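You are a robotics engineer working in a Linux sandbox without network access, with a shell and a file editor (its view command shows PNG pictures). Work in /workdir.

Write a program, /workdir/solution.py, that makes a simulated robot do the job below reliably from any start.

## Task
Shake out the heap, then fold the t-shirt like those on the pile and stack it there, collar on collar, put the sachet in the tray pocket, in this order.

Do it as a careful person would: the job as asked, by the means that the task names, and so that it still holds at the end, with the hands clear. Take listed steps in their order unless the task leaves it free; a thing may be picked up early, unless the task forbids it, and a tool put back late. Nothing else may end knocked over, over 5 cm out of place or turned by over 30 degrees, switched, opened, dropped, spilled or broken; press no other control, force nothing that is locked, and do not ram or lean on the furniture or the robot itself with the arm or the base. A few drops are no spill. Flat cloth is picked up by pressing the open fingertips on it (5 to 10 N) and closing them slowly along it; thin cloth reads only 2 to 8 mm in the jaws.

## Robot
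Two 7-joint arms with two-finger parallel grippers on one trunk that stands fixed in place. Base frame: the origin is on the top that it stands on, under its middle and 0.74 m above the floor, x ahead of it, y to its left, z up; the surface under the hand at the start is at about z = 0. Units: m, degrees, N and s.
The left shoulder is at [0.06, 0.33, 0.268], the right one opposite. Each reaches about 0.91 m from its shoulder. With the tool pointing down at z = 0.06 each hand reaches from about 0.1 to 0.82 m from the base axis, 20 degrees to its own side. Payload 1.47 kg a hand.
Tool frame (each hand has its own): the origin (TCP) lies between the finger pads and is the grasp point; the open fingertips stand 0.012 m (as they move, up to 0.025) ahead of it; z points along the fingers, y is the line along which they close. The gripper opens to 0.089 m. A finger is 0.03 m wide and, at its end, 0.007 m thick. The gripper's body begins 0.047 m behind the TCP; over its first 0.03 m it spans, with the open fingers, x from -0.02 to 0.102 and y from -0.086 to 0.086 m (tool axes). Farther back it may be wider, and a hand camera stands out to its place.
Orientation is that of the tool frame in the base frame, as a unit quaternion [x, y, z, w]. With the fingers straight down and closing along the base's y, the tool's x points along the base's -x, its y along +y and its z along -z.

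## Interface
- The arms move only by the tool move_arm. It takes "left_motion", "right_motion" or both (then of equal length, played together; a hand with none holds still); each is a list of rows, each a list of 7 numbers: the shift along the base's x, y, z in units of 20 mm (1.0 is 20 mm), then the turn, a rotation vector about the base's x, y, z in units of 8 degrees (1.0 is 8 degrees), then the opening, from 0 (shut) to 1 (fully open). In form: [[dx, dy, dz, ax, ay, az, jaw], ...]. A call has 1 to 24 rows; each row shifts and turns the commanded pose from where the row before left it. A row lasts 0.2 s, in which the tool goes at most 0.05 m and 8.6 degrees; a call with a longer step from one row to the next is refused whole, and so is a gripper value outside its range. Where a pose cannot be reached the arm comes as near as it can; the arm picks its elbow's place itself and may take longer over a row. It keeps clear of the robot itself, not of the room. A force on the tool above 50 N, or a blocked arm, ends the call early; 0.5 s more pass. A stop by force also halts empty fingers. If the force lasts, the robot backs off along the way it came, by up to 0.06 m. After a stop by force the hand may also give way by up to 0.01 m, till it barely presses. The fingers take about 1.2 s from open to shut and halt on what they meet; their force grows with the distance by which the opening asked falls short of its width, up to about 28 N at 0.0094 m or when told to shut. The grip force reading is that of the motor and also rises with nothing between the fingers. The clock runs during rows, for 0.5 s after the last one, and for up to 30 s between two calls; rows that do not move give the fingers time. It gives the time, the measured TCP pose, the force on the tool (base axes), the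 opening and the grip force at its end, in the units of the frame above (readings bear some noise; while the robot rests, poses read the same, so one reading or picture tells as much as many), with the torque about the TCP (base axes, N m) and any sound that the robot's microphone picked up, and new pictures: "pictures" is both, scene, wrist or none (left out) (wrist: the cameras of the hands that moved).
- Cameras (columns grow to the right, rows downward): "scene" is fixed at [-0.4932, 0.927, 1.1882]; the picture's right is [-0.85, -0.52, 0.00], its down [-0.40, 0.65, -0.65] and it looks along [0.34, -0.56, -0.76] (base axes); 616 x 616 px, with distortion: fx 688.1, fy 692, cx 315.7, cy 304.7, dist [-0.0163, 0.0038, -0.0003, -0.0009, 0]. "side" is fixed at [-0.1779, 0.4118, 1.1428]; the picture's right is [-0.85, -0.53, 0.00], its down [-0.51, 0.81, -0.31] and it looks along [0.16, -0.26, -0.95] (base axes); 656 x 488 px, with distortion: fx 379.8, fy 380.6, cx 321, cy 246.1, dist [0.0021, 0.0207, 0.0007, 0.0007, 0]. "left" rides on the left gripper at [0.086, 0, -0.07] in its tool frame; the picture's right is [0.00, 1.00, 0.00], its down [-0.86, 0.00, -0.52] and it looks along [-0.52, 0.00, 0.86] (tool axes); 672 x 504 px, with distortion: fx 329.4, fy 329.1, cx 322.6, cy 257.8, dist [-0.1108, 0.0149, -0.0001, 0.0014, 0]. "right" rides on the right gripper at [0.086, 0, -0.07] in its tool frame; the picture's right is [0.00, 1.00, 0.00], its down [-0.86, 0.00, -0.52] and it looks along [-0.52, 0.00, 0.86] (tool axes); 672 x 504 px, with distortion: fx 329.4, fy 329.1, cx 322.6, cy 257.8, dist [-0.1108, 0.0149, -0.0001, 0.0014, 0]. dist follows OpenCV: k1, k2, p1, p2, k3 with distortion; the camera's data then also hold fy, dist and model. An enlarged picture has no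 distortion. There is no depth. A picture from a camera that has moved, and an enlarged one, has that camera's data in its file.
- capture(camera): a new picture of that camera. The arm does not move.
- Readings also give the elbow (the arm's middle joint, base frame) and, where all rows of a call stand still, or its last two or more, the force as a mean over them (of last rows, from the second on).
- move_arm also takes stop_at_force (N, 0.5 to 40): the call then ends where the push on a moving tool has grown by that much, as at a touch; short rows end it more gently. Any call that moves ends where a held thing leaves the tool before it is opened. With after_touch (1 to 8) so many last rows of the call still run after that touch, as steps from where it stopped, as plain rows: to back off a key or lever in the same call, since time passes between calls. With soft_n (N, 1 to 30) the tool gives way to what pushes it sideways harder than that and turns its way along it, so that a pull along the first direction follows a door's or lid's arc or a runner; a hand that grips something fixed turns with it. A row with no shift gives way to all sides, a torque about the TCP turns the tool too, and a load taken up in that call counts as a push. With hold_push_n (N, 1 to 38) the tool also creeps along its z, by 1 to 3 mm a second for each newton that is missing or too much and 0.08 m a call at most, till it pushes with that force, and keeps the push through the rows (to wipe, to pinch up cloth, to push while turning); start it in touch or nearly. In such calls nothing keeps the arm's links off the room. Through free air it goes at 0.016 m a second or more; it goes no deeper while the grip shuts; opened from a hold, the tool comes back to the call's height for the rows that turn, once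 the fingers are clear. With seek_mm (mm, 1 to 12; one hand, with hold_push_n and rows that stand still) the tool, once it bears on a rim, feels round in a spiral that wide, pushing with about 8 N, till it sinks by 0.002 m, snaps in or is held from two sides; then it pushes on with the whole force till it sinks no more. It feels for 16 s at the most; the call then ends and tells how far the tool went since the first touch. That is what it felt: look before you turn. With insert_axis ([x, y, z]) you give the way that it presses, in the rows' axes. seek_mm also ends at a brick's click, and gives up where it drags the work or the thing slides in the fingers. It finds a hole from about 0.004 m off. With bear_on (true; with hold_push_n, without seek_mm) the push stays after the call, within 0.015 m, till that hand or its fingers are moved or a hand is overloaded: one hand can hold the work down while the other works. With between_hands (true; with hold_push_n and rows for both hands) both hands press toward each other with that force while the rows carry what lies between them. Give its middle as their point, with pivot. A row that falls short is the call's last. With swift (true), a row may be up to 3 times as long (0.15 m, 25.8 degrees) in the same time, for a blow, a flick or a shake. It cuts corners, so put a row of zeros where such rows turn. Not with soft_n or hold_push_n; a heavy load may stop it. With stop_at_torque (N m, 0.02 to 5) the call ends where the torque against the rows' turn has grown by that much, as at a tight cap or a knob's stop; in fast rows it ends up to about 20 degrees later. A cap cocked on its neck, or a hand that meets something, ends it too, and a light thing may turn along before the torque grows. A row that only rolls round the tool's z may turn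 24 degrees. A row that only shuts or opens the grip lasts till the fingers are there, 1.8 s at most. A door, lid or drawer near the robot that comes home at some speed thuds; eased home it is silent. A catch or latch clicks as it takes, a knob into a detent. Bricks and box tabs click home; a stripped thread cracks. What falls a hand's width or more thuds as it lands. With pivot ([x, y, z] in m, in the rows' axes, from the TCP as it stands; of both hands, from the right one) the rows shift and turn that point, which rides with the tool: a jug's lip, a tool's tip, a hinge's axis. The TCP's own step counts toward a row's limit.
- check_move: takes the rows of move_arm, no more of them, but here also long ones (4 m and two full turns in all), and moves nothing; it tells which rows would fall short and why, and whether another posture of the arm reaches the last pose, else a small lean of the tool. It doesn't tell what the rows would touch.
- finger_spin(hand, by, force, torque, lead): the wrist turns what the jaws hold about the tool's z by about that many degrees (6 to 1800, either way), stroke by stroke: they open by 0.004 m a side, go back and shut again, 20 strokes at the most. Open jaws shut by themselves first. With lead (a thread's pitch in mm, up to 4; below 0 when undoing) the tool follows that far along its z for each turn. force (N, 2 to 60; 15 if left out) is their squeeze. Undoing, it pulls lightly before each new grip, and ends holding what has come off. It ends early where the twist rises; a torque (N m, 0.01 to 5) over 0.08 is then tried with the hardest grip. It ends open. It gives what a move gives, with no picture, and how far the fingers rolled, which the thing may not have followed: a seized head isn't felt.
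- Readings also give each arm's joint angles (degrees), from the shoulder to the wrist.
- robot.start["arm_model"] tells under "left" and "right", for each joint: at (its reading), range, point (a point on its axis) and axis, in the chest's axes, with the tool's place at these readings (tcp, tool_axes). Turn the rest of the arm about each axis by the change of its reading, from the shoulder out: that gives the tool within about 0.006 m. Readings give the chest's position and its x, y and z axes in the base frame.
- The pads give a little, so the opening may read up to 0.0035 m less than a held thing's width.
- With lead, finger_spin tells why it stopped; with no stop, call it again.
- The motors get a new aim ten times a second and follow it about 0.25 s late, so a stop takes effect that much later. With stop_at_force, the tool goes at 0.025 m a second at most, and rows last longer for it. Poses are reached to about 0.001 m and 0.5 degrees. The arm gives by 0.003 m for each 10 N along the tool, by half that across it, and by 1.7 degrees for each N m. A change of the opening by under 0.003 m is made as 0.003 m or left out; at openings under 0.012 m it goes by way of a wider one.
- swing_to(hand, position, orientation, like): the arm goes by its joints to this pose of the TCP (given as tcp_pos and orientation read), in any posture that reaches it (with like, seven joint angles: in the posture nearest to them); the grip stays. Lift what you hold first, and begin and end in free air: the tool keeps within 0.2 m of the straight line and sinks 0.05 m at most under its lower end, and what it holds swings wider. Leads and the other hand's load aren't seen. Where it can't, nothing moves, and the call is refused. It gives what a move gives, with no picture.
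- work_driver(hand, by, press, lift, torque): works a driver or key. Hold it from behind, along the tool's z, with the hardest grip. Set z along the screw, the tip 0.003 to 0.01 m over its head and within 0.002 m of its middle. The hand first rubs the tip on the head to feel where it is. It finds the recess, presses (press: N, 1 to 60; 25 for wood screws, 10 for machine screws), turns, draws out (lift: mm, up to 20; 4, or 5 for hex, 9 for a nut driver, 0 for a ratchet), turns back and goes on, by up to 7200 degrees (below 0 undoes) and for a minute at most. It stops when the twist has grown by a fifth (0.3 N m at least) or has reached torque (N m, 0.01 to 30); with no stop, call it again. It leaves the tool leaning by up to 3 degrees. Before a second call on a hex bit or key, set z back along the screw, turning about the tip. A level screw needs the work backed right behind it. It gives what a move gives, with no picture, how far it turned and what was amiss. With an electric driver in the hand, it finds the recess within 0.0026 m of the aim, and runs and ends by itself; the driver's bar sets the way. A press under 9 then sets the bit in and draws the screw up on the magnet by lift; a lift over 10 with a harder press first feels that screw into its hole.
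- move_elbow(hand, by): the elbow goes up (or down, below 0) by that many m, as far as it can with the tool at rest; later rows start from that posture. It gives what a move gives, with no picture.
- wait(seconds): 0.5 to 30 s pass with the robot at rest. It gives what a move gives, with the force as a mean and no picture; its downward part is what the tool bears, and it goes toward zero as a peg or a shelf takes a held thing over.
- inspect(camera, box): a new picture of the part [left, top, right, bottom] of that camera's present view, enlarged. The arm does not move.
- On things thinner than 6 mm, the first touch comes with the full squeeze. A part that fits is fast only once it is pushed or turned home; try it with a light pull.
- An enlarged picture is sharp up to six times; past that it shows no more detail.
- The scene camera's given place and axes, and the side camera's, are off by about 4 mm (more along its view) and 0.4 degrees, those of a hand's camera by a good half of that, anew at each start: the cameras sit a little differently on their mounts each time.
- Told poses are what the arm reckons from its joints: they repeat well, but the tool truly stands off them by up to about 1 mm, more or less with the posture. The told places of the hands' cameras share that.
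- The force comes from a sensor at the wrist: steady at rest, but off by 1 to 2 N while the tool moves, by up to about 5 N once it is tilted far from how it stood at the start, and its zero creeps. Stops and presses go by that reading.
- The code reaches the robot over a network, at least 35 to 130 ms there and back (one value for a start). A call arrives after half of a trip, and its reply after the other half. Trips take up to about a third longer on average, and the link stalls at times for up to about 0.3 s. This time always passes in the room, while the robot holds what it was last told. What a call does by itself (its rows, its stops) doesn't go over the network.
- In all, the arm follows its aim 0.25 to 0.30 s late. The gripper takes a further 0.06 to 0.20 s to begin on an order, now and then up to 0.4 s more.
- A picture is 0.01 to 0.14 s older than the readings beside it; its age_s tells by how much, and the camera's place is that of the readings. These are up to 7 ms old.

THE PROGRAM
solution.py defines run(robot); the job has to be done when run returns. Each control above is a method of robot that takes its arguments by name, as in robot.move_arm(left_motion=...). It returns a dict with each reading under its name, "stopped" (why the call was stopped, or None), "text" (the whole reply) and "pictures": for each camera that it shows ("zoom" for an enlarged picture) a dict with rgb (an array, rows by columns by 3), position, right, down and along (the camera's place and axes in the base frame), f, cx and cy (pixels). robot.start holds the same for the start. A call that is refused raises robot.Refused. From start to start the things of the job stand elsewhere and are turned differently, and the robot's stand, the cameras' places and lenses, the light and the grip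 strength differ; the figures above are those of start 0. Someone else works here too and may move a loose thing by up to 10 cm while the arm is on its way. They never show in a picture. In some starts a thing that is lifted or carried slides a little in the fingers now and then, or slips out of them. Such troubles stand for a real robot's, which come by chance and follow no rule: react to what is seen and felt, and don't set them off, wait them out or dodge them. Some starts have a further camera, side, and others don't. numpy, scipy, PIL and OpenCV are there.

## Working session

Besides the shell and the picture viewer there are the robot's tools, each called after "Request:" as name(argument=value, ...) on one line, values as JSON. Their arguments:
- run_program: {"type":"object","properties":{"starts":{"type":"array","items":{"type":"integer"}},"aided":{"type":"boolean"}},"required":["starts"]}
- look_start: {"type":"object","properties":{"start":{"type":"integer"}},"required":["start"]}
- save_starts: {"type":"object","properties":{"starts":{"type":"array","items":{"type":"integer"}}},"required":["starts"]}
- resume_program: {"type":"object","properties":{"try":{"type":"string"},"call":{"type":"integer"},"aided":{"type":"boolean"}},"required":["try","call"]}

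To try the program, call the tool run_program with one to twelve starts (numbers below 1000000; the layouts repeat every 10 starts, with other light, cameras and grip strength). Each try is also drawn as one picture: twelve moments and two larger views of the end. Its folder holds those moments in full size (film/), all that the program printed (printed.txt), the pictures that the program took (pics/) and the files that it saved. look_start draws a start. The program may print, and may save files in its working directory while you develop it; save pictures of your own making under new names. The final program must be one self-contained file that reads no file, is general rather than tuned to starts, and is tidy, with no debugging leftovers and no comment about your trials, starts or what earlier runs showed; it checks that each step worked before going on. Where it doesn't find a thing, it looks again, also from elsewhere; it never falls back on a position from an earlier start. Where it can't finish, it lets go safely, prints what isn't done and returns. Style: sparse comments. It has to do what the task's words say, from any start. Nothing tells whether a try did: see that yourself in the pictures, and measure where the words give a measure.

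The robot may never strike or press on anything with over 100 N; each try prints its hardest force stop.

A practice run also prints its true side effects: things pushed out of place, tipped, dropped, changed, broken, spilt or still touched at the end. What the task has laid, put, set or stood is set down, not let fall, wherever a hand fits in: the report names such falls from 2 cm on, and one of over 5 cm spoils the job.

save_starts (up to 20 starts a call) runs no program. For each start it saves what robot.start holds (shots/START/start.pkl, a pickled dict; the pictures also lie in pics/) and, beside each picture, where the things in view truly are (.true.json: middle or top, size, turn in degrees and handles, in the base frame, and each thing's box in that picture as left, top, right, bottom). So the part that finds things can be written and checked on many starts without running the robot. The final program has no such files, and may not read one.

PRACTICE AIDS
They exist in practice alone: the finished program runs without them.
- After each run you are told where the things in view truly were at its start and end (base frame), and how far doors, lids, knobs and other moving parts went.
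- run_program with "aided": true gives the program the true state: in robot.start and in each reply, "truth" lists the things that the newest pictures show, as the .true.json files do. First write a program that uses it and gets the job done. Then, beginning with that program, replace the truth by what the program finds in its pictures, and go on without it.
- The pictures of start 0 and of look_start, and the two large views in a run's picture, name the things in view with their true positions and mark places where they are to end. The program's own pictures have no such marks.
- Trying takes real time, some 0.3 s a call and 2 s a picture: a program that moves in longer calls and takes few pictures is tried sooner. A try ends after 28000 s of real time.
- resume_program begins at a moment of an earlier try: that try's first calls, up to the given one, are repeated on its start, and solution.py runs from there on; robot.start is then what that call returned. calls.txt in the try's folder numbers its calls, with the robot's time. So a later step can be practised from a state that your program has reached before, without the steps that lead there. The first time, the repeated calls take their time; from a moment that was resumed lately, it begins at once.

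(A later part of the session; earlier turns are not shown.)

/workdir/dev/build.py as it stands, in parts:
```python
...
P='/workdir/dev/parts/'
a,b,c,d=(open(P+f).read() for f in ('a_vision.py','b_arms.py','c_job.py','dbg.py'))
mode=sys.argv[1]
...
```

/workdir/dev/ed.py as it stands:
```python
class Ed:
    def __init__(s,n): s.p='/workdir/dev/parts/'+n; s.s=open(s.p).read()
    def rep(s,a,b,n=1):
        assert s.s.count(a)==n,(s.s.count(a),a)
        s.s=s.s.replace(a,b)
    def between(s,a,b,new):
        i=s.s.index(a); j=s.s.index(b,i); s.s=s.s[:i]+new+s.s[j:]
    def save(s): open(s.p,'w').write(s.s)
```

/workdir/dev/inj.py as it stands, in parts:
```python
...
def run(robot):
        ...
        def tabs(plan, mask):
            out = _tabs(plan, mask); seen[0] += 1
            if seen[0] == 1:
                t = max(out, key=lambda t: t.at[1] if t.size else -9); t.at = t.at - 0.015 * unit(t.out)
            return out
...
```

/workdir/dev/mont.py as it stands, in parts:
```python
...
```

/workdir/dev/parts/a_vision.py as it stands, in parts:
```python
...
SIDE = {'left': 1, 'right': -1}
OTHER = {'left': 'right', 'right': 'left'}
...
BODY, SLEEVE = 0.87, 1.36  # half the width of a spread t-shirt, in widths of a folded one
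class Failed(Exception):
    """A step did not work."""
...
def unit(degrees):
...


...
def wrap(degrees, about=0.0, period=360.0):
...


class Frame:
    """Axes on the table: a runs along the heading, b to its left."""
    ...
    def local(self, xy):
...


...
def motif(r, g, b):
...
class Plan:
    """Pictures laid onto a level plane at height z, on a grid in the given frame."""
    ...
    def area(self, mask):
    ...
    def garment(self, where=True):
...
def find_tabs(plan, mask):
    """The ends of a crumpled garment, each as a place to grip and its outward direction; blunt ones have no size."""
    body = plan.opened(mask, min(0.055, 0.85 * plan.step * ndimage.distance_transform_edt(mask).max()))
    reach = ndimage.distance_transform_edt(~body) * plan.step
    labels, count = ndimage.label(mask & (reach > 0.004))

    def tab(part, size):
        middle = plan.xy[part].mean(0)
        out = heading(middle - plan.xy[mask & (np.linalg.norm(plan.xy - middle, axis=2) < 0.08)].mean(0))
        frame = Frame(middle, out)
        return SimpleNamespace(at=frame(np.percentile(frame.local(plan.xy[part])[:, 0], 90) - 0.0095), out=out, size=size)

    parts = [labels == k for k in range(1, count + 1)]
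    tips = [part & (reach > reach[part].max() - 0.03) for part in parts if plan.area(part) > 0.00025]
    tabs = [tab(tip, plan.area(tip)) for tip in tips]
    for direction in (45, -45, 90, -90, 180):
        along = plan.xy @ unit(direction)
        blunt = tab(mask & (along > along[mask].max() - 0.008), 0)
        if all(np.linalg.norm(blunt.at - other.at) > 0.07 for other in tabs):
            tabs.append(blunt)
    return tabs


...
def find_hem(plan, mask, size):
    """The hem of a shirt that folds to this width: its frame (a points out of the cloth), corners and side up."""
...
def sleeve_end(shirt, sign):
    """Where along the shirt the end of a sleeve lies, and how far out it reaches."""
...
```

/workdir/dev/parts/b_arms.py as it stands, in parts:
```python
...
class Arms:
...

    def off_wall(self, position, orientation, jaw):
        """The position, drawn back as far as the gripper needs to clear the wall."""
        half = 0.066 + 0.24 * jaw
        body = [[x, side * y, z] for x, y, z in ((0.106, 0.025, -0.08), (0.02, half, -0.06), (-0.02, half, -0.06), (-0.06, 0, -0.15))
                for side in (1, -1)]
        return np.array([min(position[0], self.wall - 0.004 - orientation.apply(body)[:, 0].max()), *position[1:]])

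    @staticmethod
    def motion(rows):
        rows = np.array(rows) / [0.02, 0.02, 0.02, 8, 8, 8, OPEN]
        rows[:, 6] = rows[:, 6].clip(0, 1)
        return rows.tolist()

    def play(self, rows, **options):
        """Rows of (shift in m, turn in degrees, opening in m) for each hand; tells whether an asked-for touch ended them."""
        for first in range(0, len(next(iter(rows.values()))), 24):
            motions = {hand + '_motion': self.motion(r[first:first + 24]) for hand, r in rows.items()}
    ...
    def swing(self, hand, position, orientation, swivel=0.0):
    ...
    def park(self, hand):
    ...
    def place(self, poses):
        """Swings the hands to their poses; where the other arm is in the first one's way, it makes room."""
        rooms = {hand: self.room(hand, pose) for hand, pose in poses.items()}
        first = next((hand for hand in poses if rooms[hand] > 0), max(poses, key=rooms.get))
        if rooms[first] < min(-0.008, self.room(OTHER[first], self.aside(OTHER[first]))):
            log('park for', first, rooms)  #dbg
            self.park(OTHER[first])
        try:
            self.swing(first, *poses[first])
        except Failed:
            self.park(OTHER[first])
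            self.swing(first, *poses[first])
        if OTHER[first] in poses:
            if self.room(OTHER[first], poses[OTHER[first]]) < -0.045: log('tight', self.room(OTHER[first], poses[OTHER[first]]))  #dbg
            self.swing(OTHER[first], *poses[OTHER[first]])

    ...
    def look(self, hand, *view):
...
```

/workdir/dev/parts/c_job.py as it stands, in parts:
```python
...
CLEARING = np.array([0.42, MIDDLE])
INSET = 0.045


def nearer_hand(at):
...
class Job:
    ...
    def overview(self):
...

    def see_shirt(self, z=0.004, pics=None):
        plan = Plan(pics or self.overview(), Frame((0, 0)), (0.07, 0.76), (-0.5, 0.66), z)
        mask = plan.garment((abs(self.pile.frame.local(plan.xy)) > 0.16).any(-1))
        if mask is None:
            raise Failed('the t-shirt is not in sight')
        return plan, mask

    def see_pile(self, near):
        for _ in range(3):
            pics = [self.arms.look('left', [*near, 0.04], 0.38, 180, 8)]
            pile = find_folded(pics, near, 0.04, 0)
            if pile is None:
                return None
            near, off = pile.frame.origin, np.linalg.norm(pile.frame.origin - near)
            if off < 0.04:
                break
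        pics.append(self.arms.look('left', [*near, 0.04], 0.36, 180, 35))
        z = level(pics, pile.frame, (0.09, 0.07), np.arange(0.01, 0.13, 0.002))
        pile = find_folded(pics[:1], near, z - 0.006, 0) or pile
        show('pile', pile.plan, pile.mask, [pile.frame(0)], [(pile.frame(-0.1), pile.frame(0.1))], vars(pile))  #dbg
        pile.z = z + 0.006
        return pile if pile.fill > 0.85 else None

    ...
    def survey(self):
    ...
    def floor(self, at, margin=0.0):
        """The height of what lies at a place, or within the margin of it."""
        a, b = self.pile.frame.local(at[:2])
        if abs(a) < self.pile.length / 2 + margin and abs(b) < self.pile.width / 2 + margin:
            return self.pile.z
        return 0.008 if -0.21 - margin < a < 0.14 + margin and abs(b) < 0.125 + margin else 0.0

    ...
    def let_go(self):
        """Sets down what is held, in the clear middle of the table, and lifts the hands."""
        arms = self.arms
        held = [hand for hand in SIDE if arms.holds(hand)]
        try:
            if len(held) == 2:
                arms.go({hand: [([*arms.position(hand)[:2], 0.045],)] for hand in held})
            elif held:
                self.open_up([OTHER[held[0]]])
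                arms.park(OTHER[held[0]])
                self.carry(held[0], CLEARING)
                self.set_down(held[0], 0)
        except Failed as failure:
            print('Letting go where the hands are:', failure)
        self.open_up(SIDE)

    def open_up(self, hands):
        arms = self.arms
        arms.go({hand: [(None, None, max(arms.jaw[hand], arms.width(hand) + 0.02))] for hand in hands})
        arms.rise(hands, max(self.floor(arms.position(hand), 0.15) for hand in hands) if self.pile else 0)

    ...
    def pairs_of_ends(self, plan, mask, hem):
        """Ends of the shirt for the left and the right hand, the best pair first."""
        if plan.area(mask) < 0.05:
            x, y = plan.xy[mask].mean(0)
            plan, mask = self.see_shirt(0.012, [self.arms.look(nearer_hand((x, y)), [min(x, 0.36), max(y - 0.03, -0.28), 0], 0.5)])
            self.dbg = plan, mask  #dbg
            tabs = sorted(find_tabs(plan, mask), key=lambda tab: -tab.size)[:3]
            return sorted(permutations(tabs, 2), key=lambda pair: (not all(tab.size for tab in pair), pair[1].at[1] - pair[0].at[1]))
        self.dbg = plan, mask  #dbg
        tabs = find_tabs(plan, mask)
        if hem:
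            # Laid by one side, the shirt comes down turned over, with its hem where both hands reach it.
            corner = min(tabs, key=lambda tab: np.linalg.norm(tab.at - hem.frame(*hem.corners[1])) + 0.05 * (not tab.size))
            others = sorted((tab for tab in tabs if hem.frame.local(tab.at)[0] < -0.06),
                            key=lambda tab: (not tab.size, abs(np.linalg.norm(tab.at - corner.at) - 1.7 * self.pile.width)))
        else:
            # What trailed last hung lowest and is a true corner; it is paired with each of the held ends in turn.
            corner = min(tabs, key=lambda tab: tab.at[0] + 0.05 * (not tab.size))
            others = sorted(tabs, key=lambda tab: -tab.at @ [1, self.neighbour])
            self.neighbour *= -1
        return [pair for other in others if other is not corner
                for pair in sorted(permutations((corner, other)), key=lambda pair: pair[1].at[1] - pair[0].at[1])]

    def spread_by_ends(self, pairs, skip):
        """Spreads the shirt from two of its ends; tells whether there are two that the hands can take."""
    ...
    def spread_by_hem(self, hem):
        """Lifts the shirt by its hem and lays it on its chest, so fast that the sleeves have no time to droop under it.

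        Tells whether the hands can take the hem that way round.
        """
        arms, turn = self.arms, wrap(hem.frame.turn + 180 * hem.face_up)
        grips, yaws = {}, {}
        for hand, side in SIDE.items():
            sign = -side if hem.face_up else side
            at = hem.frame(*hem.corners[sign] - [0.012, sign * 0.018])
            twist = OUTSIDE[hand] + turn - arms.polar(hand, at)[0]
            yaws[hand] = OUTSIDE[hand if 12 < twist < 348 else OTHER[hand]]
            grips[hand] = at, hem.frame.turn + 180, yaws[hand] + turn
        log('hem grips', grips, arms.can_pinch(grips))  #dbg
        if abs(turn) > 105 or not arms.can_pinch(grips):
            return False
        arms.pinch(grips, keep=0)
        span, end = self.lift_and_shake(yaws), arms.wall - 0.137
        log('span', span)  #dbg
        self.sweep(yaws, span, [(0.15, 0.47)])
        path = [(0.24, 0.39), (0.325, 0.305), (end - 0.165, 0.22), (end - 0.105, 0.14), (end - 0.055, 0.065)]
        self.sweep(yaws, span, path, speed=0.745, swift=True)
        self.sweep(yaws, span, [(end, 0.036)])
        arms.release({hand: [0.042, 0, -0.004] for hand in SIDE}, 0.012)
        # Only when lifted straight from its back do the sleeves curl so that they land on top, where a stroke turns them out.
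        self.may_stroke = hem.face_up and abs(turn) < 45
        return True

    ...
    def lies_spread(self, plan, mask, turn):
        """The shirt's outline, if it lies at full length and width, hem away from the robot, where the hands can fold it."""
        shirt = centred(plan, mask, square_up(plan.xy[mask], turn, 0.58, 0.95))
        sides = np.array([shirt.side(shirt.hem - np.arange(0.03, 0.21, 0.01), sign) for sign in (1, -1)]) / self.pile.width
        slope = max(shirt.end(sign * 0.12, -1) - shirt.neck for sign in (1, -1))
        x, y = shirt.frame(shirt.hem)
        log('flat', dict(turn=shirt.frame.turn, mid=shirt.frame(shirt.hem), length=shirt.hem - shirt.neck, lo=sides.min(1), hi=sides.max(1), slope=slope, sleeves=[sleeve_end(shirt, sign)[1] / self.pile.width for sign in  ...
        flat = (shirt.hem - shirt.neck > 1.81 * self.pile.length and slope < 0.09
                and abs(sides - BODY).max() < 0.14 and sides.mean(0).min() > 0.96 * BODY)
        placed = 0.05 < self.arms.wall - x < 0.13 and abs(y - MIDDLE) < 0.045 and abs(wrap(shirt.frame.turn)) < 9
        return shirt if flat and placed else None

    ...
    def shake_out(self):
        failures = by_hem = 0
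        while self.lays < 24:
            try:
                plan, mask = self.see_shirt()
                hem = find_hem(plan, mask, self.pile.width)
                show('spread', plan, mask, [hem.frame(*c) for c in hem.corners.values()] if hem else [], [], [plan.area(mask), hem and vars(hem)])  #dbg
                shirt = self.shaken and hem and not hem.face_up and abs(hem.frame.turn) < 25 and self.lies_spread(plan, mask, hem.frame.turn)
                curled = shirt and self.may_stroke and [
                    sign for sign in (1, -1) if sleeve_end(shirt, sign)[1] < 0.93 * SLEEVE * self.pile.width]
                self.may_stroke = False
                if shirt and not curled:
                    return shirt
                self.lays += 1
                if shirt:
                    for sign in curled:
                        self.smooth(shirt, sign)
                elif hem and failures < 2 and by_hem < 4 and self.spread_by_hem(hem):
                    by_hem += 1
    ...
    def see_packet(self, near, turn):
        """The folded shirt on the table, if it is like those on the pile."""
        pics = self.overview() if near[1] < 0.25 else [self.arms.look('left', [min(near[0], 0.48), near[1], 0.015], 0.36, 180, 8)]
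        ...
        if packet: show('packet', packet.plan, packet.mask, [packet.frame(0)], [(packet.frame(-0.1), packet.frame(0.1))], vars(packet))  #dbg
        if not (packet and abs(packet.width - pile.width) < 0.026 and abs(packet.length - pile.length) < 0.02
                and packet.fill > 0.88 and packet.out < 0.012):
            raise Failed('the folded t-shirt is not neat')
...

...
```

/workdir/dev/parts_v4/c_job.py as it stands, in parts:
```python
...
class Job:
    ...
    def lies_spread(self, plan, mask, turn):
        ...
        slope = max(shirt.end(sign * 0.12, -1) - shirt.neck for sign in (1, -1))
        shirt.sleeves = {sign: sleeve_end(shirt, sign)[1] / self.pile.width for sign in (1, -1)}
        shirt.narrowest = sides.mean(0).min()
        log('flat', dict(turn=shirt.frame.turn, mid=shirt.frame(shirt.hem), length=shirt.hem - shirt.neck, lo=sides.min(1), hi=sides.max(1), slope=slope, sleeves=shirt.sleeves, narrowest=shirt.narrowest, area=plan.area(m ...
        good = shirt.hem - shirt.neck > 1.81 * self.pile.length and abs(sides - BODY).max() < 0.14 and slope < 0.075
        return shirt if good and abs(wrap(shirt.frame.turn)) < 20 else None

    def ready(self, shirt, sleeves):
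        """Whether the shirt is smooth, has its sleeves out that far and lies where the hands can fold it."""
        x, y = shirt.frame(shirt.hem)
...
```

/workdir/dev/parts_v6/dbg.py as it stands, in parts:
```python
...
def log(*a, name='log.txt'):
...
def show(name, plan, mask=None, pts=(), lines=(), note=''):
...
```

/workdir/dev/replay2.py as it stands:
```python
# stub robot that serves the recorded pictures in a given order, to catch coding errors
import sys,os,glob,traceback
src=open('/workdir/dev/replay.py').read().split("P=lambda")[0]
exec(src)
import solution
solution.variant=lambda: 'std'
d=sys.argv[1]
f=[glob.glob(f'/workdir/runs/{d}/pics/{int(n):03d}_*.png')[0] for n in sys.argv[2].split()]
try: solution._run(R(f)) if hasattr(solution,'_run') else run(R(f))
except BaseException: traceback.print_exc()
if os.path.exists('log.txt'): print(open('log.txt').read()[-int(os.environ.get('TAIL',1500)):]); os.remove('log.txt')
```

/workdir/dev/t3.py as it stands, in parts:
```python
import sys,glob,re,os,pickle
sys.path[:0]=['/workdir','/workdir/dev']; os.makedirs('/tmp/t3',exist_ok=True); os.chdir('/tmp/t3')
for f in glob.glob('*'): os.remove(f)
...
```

```bash
cd /workdir; cat > /tmp/e.py <<'E'
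import sys; sys.path.insert(0,'/workdir/dev')
from ed import Ed
a=Ed('a_vision.py')
a.rep("[:, 0], 90) - 0.0095)","[:, 0], 90) - 0.001)")
a.rep("""        along = plan.xy @ unit(direction)
        blunt = tab(mask & (along > along[mask].max() - 0.008), 0)
""","""        along = np.where(mask, plan.xy @ unit(direction), -1)
        near = np.linalg.norm(plan.xy - plan.xy[along == along.max()][0], axis=2) < 0.03
        blunt = tab(near & (along > along.max() - 0.008), 0)
""")
a.save()
b=Ed('b_arms.py')
b.between("        try:\n            self.swing(first, *poses[first])","    @staticmethod\n    def viewpoint","""        order = sorted(poses, key=lambda hand: hand != first)
        try:
            for hand in order:
                self.swing(hand, *poses[hand])
        except Failed:
            self.park(OTHER[hand])
            for each in sorted(poses, key=lambda each: each != hand):
                self.swing(each, *poses[each])

""")
b.save()
c=Ed('c_job.py')
c.between("            # Laid by one side,","            others = sorted((tab for tab in tabs if hem.frame","""            # Laid by one side, the shirt comes down with its hem where both hands reach it.
            sign = max(hem.corners, key=lambda sign: hem.frame(*hem.corners[sign]) @ [-0.5, 1])
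            corner = SimpleNamespace(at=hem.frame(*hem.corners[sign] - [0.008, sign * 0.008]), out=hem.frame.turn + sign * 45)
""")
c.rep("""        arms, turn = self.arms, wrap(hem.frame.turn + 180 * hem.face_up)
""","""        # Laid by its sleeves, a shirt on its back may hide the print under its shoulders.
        on_back = hem.face_up or abs(hem.frame.turn) > 150
        arms, turn = self.arms, wrap(hem.frame.turn + 180 * on_back)
""")
c.rep("sign = -side if hem.face_up else side","sign = -side if on_back else side")
c.between("        slope = max(shirt.end(","        placed = ","""        shirt.sleeves = {sign: sleeve_end(shirt, sign)[1] / self.pile.width for sign in (1, -1)}
        slope = max(shirt.end(sign * 0.12, -1) - shirt.neck for sign in (1, -1))
        x, y = shirt.frame(shirt.hem)
        log('flat', dict(turn=shirt.frame.turn, mid=shirt.frame(shirt.hem), length=shirt.hem - shirt.neck, lo=sides.min(1), hi=sides.max(1), slope=slope, sleeves=list(shirt.sleeves.values()), narrowest=sides.mean(0).min(), area=plan.area(mask)))  #dbg
        flat = shirt.hem - shirt.neck > 1.81 * self.pile.length and abs(sides - BODY).max() < 0.14 and sides.mean(0).min() > 0.96 * BODY
        shortest = min(shirt.sleeves.values())
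        shoulders = slope < 0.06 if self.may_stroke or shortest > 0.93 * SLEEVE else slope < 0.049 and shortest > 0.74 * SLEEVE
""")
c.rep("return shirt if flat and placed else None","return shirt if flat and shoulders and placed else None")
c.rep("""                curled = shirt and self.may_stroke and [
                    sign for sign in (1, -1) if sleeve_end(shirt, sign)[1] < 0.93 * SLEEVE * self.pile.width]
""","""                curled = shirt and self.may_stroke and [sign for sign in (1, -1) if shirt.sleeves[sign] < 0.93 * SLEEVE]
""")
c.rep("""        if not (packet and abs(packet.width - pile.width) < 0.026 and abs(packet.length - pile.length) < 0.02
                and packet.fill > 0.88 and packet.out < 0.012):""","""        if not (packet and -0.015 < packet.width - pile.width < 0.029 and abs(packet.length - pile.length) < 0.02
                and packet.fill > 0.88 and packet.out < 0.012 and (packet.motif is None or abs(packet.motif[1]) < 0.021)):""")
c.save()
E
python /tmp/e.py
cat > dev/x7.py <<'E'
def run(robot):
    job = Job(robot); arms = job.arms
    job.survey()
    for k in range(2):
        plan, mask = job.see_shirt()
        hem = find_hem(plan, mask, job.pile.width)
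        show('spread', plan, mask, [hem.frame(*c) for c in hem.corners.values()] if hem else [], [], [plan.area(mask), hem and vars(hem)])
        if k == 0: job.spread_by_ends(job.pairs_of_ends(plan, mask, None), 0)
E
python dev/build.py dev dev/x7.py; cat dev/t3.py; sed -n '/def fold_side/,/return shirt/p' dev/parts/c_job.py | tail -9
```

```text
1261 lines
import sys,glob,re,os,pickle
sys.path[:0]=['/workdir','/workdir/dev']; os.makedirs('/tmp/t3',exist_ok=True); os.chdir('/tmp/t3')
for f in glob.glob('*'): os.remove(f)
from solution import *
import solution
from geo import load
from mont import mont
class R: start=pickle.load(open('/workdir/shots/4/start.pkl','rb'))
class Stop(Exception): pass
def states(d):
    f=[x for x in sorted(glob.glob(d+'/pics/*.png')) if '/000_' not in x]
    k=0; out={}
    for line in open(d+'/trace.txt'):
        if ' capture ' in line: k+=1
        m=re.match(r'@\d+ (d\d+) spread',line)
        if m: out[m.group(1)]=f[k-2:k]
    return out
ims=[];L=[]
for run,keys in (('037_start86','04 06 08 10 12 14 16 18 34'),('037_start88','07 09 11 13 17 25 27 29'),('037_start90','04 06 14 16 18 20'),('037_start91','04 06 21 23'),('037_start82','15 18')):
    S=states('/workdir/runs/'+run)
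    for k in keys.split():
        job=Job(R); job.pile=SimpleNamespace(frame=Frame([0.17,0.56]),width=0.18,length=0.226,z=0.045); job.arms.wall=0.7
        plan,mask=job.see_shirt(0.004,[load(x) for x in S['d'+k]])
        hem=find_hem(plan,mask,0.18)
        if plan.area(mask)<0.05: continue
        def pinch(g,*a,**kw): raise Stop(g)
        job.arms.pinch=pinch; lines=[]
        for n in range(1 if hem else 2):
            pairs=job.pairs_of_ends(plan,mask,hem)
            try: job.spread_by_ends(pairs,0)
            except Stop as s:
                g=s.args[0]; lines.append((g['left'][0],g['right'][0]))
        show('x',plan,mask,[t.at for p in pairs for t in p],lines)
        im=cv2.imread(sorted(glob.glob('*_x.jpg'))[-1]); c=np.zeros((540,580,3),np.uint8); im=im[:540,:580]; c[:im.shape[0],:im.shape[1]]=im
        ims.append(c); L.append(run[-2:]+' '+k+(' hem' if hem else ''))
cv2.imwrite('/workdir/view/a.jpg',mont(ims,7,270,L))
        log('wads', [arms.width(hand) for hand in paths])  #dbg
        arms.release({hand: [*0.045 * unit(inward), -0.005] for hand in paths}, 0.016)
        shirt = centred(*self.see_shirt(0.008), frame)
        frame = shirt.frame  #dbg
        edge = shirt.side(np.linspace(shirt.hem - 0.02, shirt.neck + 0.07, 8), sign)
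        show('side', shirt.plan, shirt.mask, [], [(frame(-0.25, sign * half), frame(0.25, sign * half))], edge - half)  #dbg
        if abs(edge - half).max() > 0.025:
            raise Failed('a side fold is not straight')
        return shirt
```

Request:
run_program(starts=[104,105,106,107,108,109,110,111,112,113])

```text
start 104: the program ran to its end; ended at 55 s after 29 calls; force stops 0; side effects: none; picture: runs/041_start104/film.png
truly, at the start (base frame, m): blue t-shirt middle [0.336, -0.162, 0.028], its own corners (two of the hem, then the upper outer ends) [[0.272, -0.146, 0.002], [0.304, -0.233, 0.002], [0.335, -0.259, 0.001], [0.289, -0.081, 0.001]], the middle of its top edge [0.436, -0.179, 0.002], 20% lying open; sachet middle [0.11, -0.163, 0.011], turned -64.0 degrees; tray pocket top [-0.015, 0.571, 0.008], turned 93.0 degrees
truly, at the end (base frame, m): blue t-shirt middle [0.468, 0.036, 0.006], its own corners (two of the hem, then the upper outer ends) [[0.285, 0.204, 0.002], [0.286, -0.12, 0.006], [0.54, -0.2, 0.001], [0.535, 0.243, 0.001]], the middle of its top edge [0.446, 0.014, 0.008], 69% lying open; sachet middle [0.11, -0.163, 0.011], turned -64.0 degrees; tray pocket top [-0.015, 0.571, 0.008], turned 93.0 degrees; lid board middle [0.519, 0.135, 0.746], turned -90.0 degrees

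start 105: the program ran to its end; ended at 61 s after 29 calls; force stops 0; side effects: none; picture: runs/041_start105/film.png
truly, at the start (base frame, m): blue t-shirt middle [0.339, -0.179, 0.028], its own corners (two of the hem, then the upper outer ends) [[0.278, -0.157, 0.002], [0.3, -0.246, 0.002], [0.329, -0.275, 0.001], [0.301, -0.094, 0.001]], the middle of its top edge [0.437, -0.206, 0.002], 20% lying open; sachet middle [0.072, -0.156, 0.011], turned -75.0 degrees; tray pocket top [0.022, 0.523, 0.008], turned 106.0 degrees
truly, at the end (base frame, m): blue t-shirt middle [0.474, 0.041, 0.007], its own corners (two of the hem, then the upper outer ends) [[0.285, 0.205, 0.002], [0.294, -0.113, 0.003], [0.549, -0.2, 0.001], [0.564, 0.247, 0.001]], the middle of its top edge [0.486, 0.021, 0.002], 69% lying open; sachet middle [0.072, -0.156, 0.011], turned -75.0 degrees; tray pocket top [0.022, 0.523, 0.008], turned 106.0 degrees

start 106: the program ran to its end; ended at 60 s after 29 calls; force stops 0; side effects: none; picture: runs/041_start106/film.png
truly, at the start (base frame, m): blue t-shirt middle [0.345, -0.198, 0.028], its own corners (two of the hem, then the upper outer ends) [[0.281, -0.183, 0.002], [0.314, -0.269, 0.002], [0.345, -0.295, 0.001], [0.297, -0.118, 0.001]], the middle of its top edge [0.446, -0.214, 0.002], 20% lying open; sachet middle [0.092, -0.159, 0.011], turned -86.0 degrees; tray pocket top [0.019, 0.575, 0.008], turned 88.0 degrees; crank wheel middle [0.434, 0.2, 0.775], turned -90.0 degrees; lid board middle [0.519, 0.135, 0.746], turned -90.0 degrees
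truly, at the end (base frame, m): blue t-shirt middle [0.472, 0.051, 0.006], its own corners (two of the hem, then the upper outer ends) [[0.277, 0.204, 0.007], [0.303, -0.118, 0.008], [0.558, -0.183, 0.001], [0.531, 0.259, 0.001]], the middle of its top edge [0.458, 0.018, 0.001], 68% lying open; sachet middle [0.092, -0.159, 0.011], turned -86.0 degrees; tray pocket top [0.019, 0.575, 0.008], turned 88.0 degrees; crank wheel middle [0.434, 0.2, 0.775], turned -90.0 degrees; lid board middle [0.519, 0.135, 0.746], turned -90.0 degrees

start 107: the program ran to its end; ended at 66 s after 29 calls; force stops 0; side effects: none; picture: runs/041_start107/film.png
truly, at the start (base frame, m): blue t-shirt middle [0.342, -0.175, 0.028], its own corners (two of the hem, then the upper outer ends) [[0.281, -0.15, 0.002], [0.3, -0.24, 0.002], [0.327, -0.27, 0.001], [0.307, -0.088, 0.001]], the middle of its top edge [0.438, -0.206, 0.002], 21% lying open; sachet middle [0.076, -0.141, 0.011], turned -95.0 degrees; tray pocket top [-0.006, 0.576, 0.008], turned 88.0 degrees; crank wheel middle [0.434, 0.2, 0.775], turned -90.0 degrees
truly, at the end (base frame, m): blue t-shirt middle [0.477, 0.035, 0.007], its own corners (two of the hem, then the upper outer ends) [[0.294, 0.204, 0.002], [0.294, -0.118, 0.006], [0.551, -0.2, 0.012], [0.564, 0.245, 0.001]], the middle of its top edge [0.496, 0.003, 0.002], 71% lying open; sachet middle [0.076, -0.141, 0.011], turned -95.0 degrees; tray pocket top [-0.006, 0.576, 0.008], turned 88.0 degrees; crank wheel middle [0.434, 0.2, 0.775], turned -90.0 degrees; lid board middle [0.519, 0.135, 0.746], turned -90.0 degrees

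start 108: the program ran to its end; ended at 64 s after 29 calls; force stops 0; side effects: none; picture: runs/041_start108/film.png
truly, at the start (base frame, m): blue t-shirt middle [0.353, -0.16, 0.028], its own corners (two of the hem, then the upper outer ends) [[0.288, -0.159, 0.002], [0.338, -0.236, 0.002], [0.374, -0.255, 0.001], [0.29, -0.092, 0.001]], the middle of its top edge [0.455, -0.155, 0.002], 20% lying open; sachet middle [0.163, -0.142, 0.011], turned -110.0 degrees; tray pocket top [0.025, 0.549, 0.008], turned 88.0 degrees
truly, at the end (base frame, m): blue t-shirt middle [0.493, 0.043, 0.007], its own corners (two of the hem, then the upper outer ends) [[0.304, 0.21, 0.003], [0.309, -0.106, 0.002], [0.574, -0.2, 0.001], [0.58, 0.248, 0.001]], the middle of its top edge [0.475, 0.025, 0.002], 68% lying open; sachet middle [0.163, -0.142, 0.011], turned -110.0 degrees; tray pocket top [0.025, 0.549, 0.008], turned 88.0 degrees

start 109: the program ran to its end; ended at 60 s after 29 calls; force stops 0; side effects: none; picture: runs/041_start109/film.png
truly, at the start (base frame, m): blue t-shirt middle [0.36, -0.195, 0.028], its own corners (two of the hem, then the upper outer ends) [[0.295, -0.199, 0.002], [0.35, -0.272, 0.002], [0.388, -0.288, 0.001], [0.292, -0.131, 0.001]], the middle of its top edge [0.461, -0.183, 0.002], 20% lying open; sachet middle [0.069, -0.125, 0.011], turned -103.0 degrees; tray pocket top [-0.01, 0.545, 0.008], turned 99.0 degrees; lid board middle [0.519, 0.135, 0.746], turned -90.0 degrees
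truly, at the end (base frame, m): blue t-shirt middle [0.47, 0.045, 0.007], its own corners (two of the hem, then the upper outer ends) [[0.282, 0.205, 0.002], [0.296, -0.119, 0.003], [0.548, -0.189, 0.01], [0.533, 0.252, 0.001]], the middle of its top edge [0.448, 0.017, 0.002], 69% lying open; sachet middle [0.069, -0.125, 0.011], turned -103.0 degrees; tray pocket top [-0.01, 0.545, 0.008], turned 99.0 degrees; lid board middle [0.519, 0.135, 0.746], turned -90.0 degrees

start 110: the program ran to its end; ended at 60 s after 29 calls; force stops 0; side effects: none; picture: runs/041_start110/film.png
truly, at the start (base frame, m): blue t-shirt middle [0.323, -0.261, 0.028], its own corners (two of the hem, then the upper outer ends) [[0.26, -0.244, 0.002], [0.29, -0.331, 0.002], [0.32, -0.357, 0.001], [0.278, -0.179, 0.001]], the middle of its top edge [0.423, -0.28, 0.002], 20% lying open; sachet middle [0.075, -0.155, 0.011], turned -110.0 degrees; tray pocket top [0.001, 0.541, 0.008], turned 92.0 degrees
truly, at the end (base frame, m): blue t-shirt middle [0.464, 0.045, 0.007], its own corners (two of the hem, then the upper outer ends) [[0.272, 0.205, 0.006], [0.285, -0.109, 0.002], [0.542, -0.187, 0.012], [0.55, 0.247, 0.001]], the middle of its top edge [0.441, 0.025, 0.002], 68% lying open; sachet middle [0.075, -0.155, 0.011], turned -110.0 degrees; tray pocket top [0.001, 0.541, 0.008], turned 92.0 degrees

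start 111: the program ran to its end; ended at 61 s after 29 calls; force stops 0; side effects: none; picture: runs/041_start111/film.png
truly, at the start (base frame, m): blue t-shirt middle [0.324, -0.181, 0.028], its own corners (two of the hem, then the upper outer ends) [[0.259, -0.176, 0.002], [0.305, -0.256, 0.002], [0.34, -0.276, 0.001], [0.265, -0.109, 0.001]], the middle of its top edge [0.426, -0.181, 0.002], 21% lying open; sachet middle [0.081, -0.141, 0.011], turned -115.0 degrees; tray pocket top [-0.014, 0.533, 0.008], turned 95.0 degrees; lid board middle [0.519, 0.135, 0.746], turned -90.0 degrees
truly, at the end (base frame, m): blue t-shirt middle [0.473, 0.041, 0.006], its own corners (two of the hem, then the upper outer ends) [[0.286, 0.209, 0.002], [0.293, -0.114, 0.002], [0.545, -0.199, 0.001], [0.536, 0.253, 0.001]], the middle of its top edge [0.456, 0.014, 0.001], 70% lying open; sachet middle [0.081, -0.141, 0.011], turned -115.0 degrees; tray pocket top [-0.014, 0.533, 0.008], turned 95.0 degrees; lid board middle [0.519, 0.135, 0.746], turned -90.0 degrees

start 112: the program ran to its end; ended at 61 s after 29 calls; force stops 0; side effects: none; picture: runs/041_start112/film.png
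truly, at the start (base frame, m): blue t-shirt middle [0.322, -0.241, 0.028], its own corners (two of the hem, then the upper outer ends) [[0.263, -0.212, 0.002], [0.276, -0.303, 0.002], [0.301, -0.335, 0.001], [0.293, -0.152, 0.001]], the middle of its top edge [0.417, -0.279, 0.002], 20% lying open; sachet middle [0.063, -0.142, 0.011], turned -123.0 degrees; tray pocket top [0.008, 0.574, 0.008], turned 88.0 degrees; crank wheel middle [0.434, 0.2, 0.775], turned -90.0 degrees; lid board middle [0.519, 0.135, 0.746], turned -90.0 degrees
truly, at the end (base frame, m): blue t-shirt middle [0.468, 0.048, 0.006], its own corners (two of the hem, then the upper outer ends) [[0.287, 0.222, 0.002], [0.28, -0.09, 0.002], [0.546, -0.203, 0.001], [0.539, 0.249, 0.001]], the middle of its top edge [0.445, 0.028, 0.002], 69% lying open; sachet middle [0.063, -0.142, 0.011], turned -123.0 degrees; tray pocket top [0.008, 0.574, 0.008], turned 88.0 degrees; crank wheel middle [0.434, 0.2, 0.775], turned -90.0 degrees; lid board middle [0.519, 0.135, 0.746], turned -90.0 degrees; churn lid middle [0.584, 0.135, 0.771], turned -90.0 degrees

start 113: the program ran to its end; ended at 59 s after 29 calls; force stops 0; side effects: none; picture: runs/041_start113/film.png
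truly, at the start (base frame, m): blue t-shirt middle [0.326, -0.269, 0.028], its own corners (two of the hem, then the upper outer ends) [[0.264, -0.249, 0.002], [0.289, -0.337, 0.002], [0.318, -0.366, 0.001], [0.286, -0.185, 0.001]], the middle of its top edge [0.425, -0.294, 0.002], 20% lying open; sachet middle [0.097, -0.112, 0.011], turned -103.0 degrees; tray pocket top [-0.013, 0.545, 0.008], turned 100.0 degrees
truly, at the end (base frame, m): blue t-shirt middle [0.473, 0.039, 0.007], its own corners (two of the hem, then the upper outer ends) [[0.283, 0.199, 0.002], [0.296, -0.118, 0.007], [0.543, -0.199, 0.001], [0.56, 0.248, 0.001]], the middle of its top edge [0.49, 0.015, 0.002], 68% lying open; sachet middle [0.097, -0.112, 0.011], turned -103.0 degrees; tray pocket top [-0.013, 0.545, 0.008], turned 100.0 degrees
```

```bash
cd /workdir; for d in runs/041_*; do echo $d $(grep -h -e span -e pull $d/log.txt | cut -d' ' -f2-) $(grep -A2 '^@17 ' $d/trace.txt | grep -o 'w=[0-9.]* g=[0-9.]*') $(tail -1 $d/log.txt | sed 's/corners.*}, face/face/' | cut -c15-120); done; HW=400,560 python dev/sq.py 'd04' 5 360 '041_*'
```

```text
runs/041_start104 pull 3 pull 3 span 0.444 w=0.0027 g=21.7 w=0.0027 g=23.3 [0.099, {frame: F([0.277 0.042] -180.0), face_up: True, score: 0.795}]
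runs/041_start105 pull 3 pull 3 span 0.445 w=0.0029 g=28.0 w=0.004 g=3.1 [0.103, {frame: F([0.282 0.047] -180.0), face_up: True, score: 0.820}]
runs/041_start106 pull 3 pull 3 span 0.443 w=0.0032 g=23.5 w=0.0032 g=24.3 [0.099, {frame: F([0.282 0.047] -176.0), face_up: True, score: 0.784}]
runs/041_start107 pull 3 pull 3 span 0.448 w=0.0029 g=27.7 w=0.0064 g=3.9 [0.104, {frame: F([0.292 0.042] -180.0), face_up: True, score: 0.861}]
runs/041_start108 pull 3 pull 3 span 0.446 w=0.0023 g=27.9 w=0.0053 g=5.0 [0.101, {frame: F([0.302 0.052] -180.0), face_up: True, score: 0.842}]
runs/041_start109 pull 3 pull 3 span 0.437 w=0.0031 g=21.8 w=0.0068 g=2.4 [0.098, {frame: F([0.287 0.042] -176.0), face_up: True, score: 0.840}]
runs/041_start110 pull 3 pull 3 span 0.441 w=0.0024 g=28.2 w=0.0037 g=10.9 [0.098, {frame: F([0.277 0.042] -176.0), face_up: True, score: 0.839}]
runs/041_start111 pull 3 pull 3 span 0.451 w=0.0026 g=28.3 w=0.0033 g=28.1 [0.104, {frame: F([0.282 0.052] -180.0), face_up: True, score: 0.753}]
runs/041_start112 pull 3 pull 3 span 0.457 w=0.0028 g=25.5 w=0.0039 g=10.6 [0.099, {frame: F([0.272 0.067] 176.0), face_up: True, score: 0.832}]
runs/041_start113 pull 3 pull 3 span 0.449 w=0.0026 g=27.6 w=0.0023 g=26.1 [0.100, {frame: F([0.282 0.047] -180.0), face_up: True, score: 0.836}]
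10
```

View /workdir/view/a.jpg

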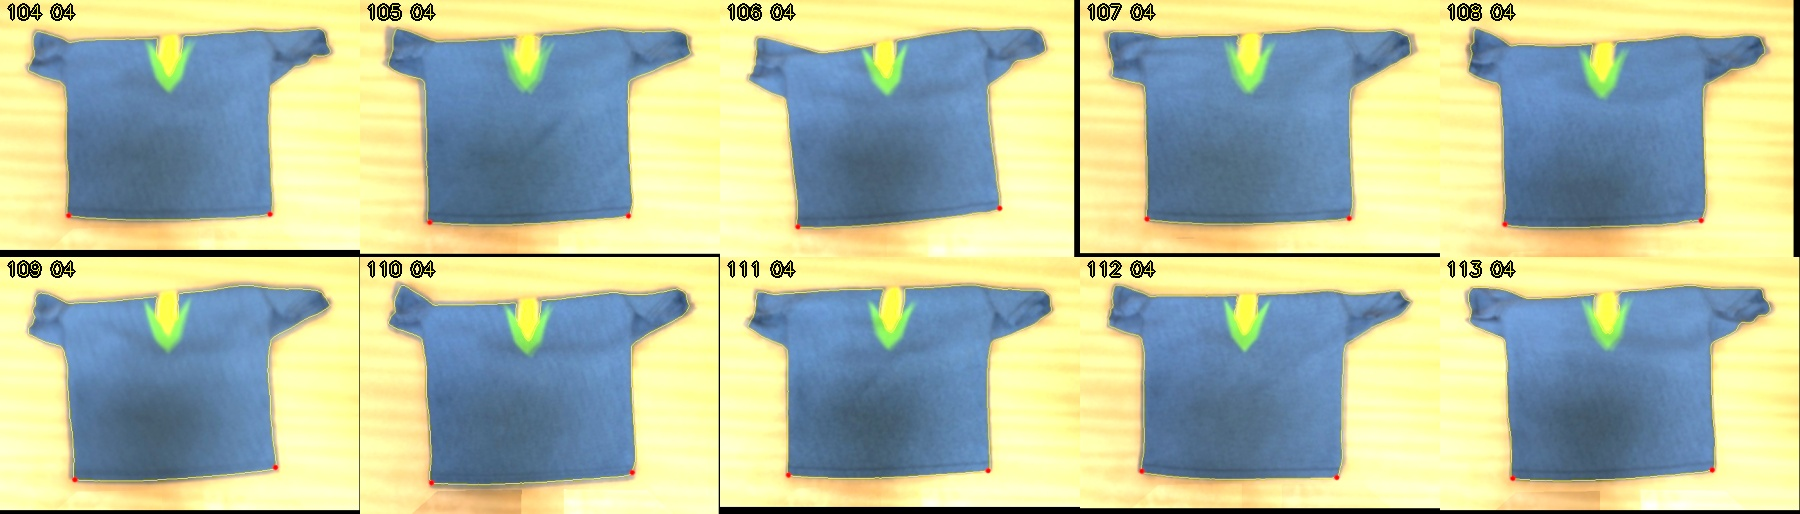

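```bash
cd /workdir; cat > /tmp/e.py <<'E'
import sys; sys.path.insert(0,'/workdir/dev')
from ed import Ed
c=Ed('c_job.py')
c.rep("""INSET = 0.045
""","""INSET = 0.045
MISHAPS = (Failed, ValueError, IndexError)  # the last two: a shape in a picture could not be measured
""")
c.between("    def see_shirt(self","    def see_pile(",'''    def see_shirt(self, z=0.004, over=None):
        """Plan and mask of the loose shirt, seen by both hands or from over a place, else from the table's sides."""
        for at in (over, (0.3, -0.25), (0.36, 0.4)):
            pics = [self.arms.look(nearer_hand(at), [*at, 0], 0.5)] if at else self.overview()
            plan = Plan(pics, Frame((0, 0)), (0.07, 0.76), (-0.5, 0.66), z)
            mask = plan.garment((abs(self.pile.frame.local(plan.xy)) > 0.16).any(-1))
            if mask is not None:
                return plan, mask
        raise Failed('the t-shirt is not in sight')

''')
c.rep("self.see_shirt(0.012, [self.arms.look(nearer_hand((x, y)), [min(x, 0.36), max(y - 0.03, -0.28), 0], 0.5)])","self.see_shirt(0.012, (min(x, 0.36), max(y - 0.03, -0.28)))")
c.rep("""            print('Letting go where the hands are:', failure)
        self.open_up(SIDE)
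""","""            print('Letting go where the hands are:', failure)
        for _ in range(2):
            with suppress(Failed):
                return self.open_up(SIDE)
""")
c.rep("""            except Failed as failure:
                print('Shaking out again""","""            except MISHAPS as failure:
                print('Shaking out again""")
c.rep("""            except Failed as failure:
                print('Folding again""","""            except MISHAPS as failure:
                print('Folding again""")
c.rep("""            except Failed as failure:
                print('Taking the sachet again""","""            except MISHAPS as failure:
                print('Taking the sachet again""")
c.rep("""        except Failed as failure:
            print(f'Not done""","""        except MISHAPS as failure:
            job.let_go()
            print(f'Not done""")
c.rep("""        \"\"\"The height of what lies at a place, or within the margin of it.\"\"\"
""","""        \"\"\"The height of what lies at a place, or within the margin of it.\"\"\"
        if self.pile is None:
            return 0.0
""")
c.rep("for hand in hands) if self.pile else 0)","for hand in hands))")
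c.rep("while self.lays < 24:","while self.lays < 30:")
c.save()
E
python /tmp/e.py; sed -i 's/t.at - 0.015 \* unit/t.at - 0.02 * unit/' dev/inj.py; python dev/build.py dev dev/inj.py; rm -f /tmp/smoke/log.txt
TAIL=2200 python dev/replay2.py 037_start85 "4 5 7 10 12 13 16 36 37 60 61 73 74 89 90 104 105 118 119 122 124 133 135 137 146 148 150 153 155 160 162" 2>&1 | cut -c1-170 | grep -v '^ '
```

```text
1294 lines
Folding again: a side fold is not straight
Shaking out again: list index out of range
Shaking out again: list index out of range
Shaking out again: list index out of range
Shaking out again: list index out of range
Shaking out again: list index out of range
Shaking out again: list index out of range
Shaking out again: list index out of range
Shaking out again: list index out of range
Not done: folding and stacking the t-shirt, putting the sachet in the pocket (the t-shirt could not be spread flat).
@4 wall 0.694 {left: [0.996 1.    1.003], right: [0.982 1.    0.987]}
@8 d01 pile {frame: F([0.18 0.57] 17.6), width: 0.178, length: 0.223, z: 0.040, fill: 0.948, out: 0.003, motif: [-0.068  0.002]}
@11 d02 spread [0.028, None]
@13 d03 ends {right: [[ 0.34  -0.284], 94.680, 184.680], left: [[ 0.271 -0.088], 314.720, 224.720]}
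@18 pull 2
@21 pull 2
@22 span 0.201
@29 d04 spread [0.098, {frame: F([0.287 0.032] -176.0), corners: {1: [-0.002  0.158], -1: [-0.005 -0.155]}, face_up: True, score: 0.816}]
@29 hem grips {left: [[0.294 0.17 ], 4, 274.000], right: [[ 0.311 -0.106], 4, 94.000]} True
@34 pull 2
@37 pull 2
@38 span 0.271
@48 d05 spread [0.146, {frame: F([0.597 0.027] 0.0), corners: {1: [-0.003  0.161], -1: [-0.003 -0.156]}, face_up: False, score: 0.910}]
@48 flat {turn: 2.023, mid: [0.597 0.03 ], length: 0.440, lo: [0.884 0.87 ], hi: [0.909 0.892], slope: 0.040, sleeves: [1.341, 1.318], narrowest: 0.881, area: 0.146}
@48 side -1 {right: [0.218, 0.126], left: [-0.082, 0.198]}
@53 wads [0.004, 0.004]
@60 d06 side [0.071 0.069 0.066 0.063 0.06  0.097 0.137 0.101]
@60 FAILED a side fold is not straight
@64 d07 spread [0.112, {frame: F([0.192 0.112] 160.0), corners: {1: [-0.026  0.156], -1: [-0.014 -0.164]}, face_up: False, score: 0.695}]
@64 hem grips {left: [[0.266 0.24 ], 340, 250.000], right: [[ 0.18 -0.03], 340, 250.000]} False
@64 d08 ends {right: [[0.266 0.251], 295, 205.000], left: [[0.588 0.176], 227.466, 137.466]}
@69 pull 2
@72 pull 2
@73 span 0.324
@76 park for right {left: -0.033, right: -0.013}
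@81 d09 spread [0.077, None]
@81 d10 ends {right: [[ 0.174 -0.063], 37.220, 127.220], left: [[ 0.593 -0.062], 137.617, 227.617]}
@86 pull 2
@89 pull 2
@90 span 0.410
@97 d11 spread [0.040, None]
@97 park for right {right: -0.058}
@103 FAILED list index out of range
@107 FAILED list index out of range
@109 FAILED list index out of range
@111 FAILED list index out of range
@113 FAILED list index out of range
@115 FAILED list index out of range
@117 FAILED list index out of range
@119 FAILED list index out of range
```

```bash
cd /workdir; TAIL=1900 python dev/replay2.py 037_start85 "4 5 7 10 12 13 16 36 37 60 61 89 90 104 105 118 119 122 124 133 135 137 146 148" 2>&1 | cut -c1-150 | grep -e side -e packet -e stacked; echo "deep side hem across std first relay deep climb2 std nowipe std" > dev/queue.txt; cp -r dev/parts dev/parts_v7
```

```text
@48 side -1 {right: [0.218, 0.126], left: [-0.082, 0.198]}
@60 d06 side [ 0.004  0.001  0.001 -0.001 -0.003 -0.005 -0.009 -0.008]
@60 side 1 {left: [0.214, 0.116], right: [-0.069, 0.207]}
@73 d07 side [-0.007 -0.006 -0.006 -0.006 -0.008 -0.008 -0.007 -0.008]
@85 d08 packet {frame: F([0.526 0.022] 4.2), width: 0.179, length: 0.223, z: 0.022, fill: 0.915, out: 0.006, motif: [-0.06   0.005]}
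@97 d10 packet {frame: F([0.471 0.656] 15.9), width: 0.188, length: 0.228, z: 0.022, fill: 0.903, out: 0.002, motif: [-0.065  0.006]}
@111 stacked [[0.005 0.   ], -2.114, 0.082]
```

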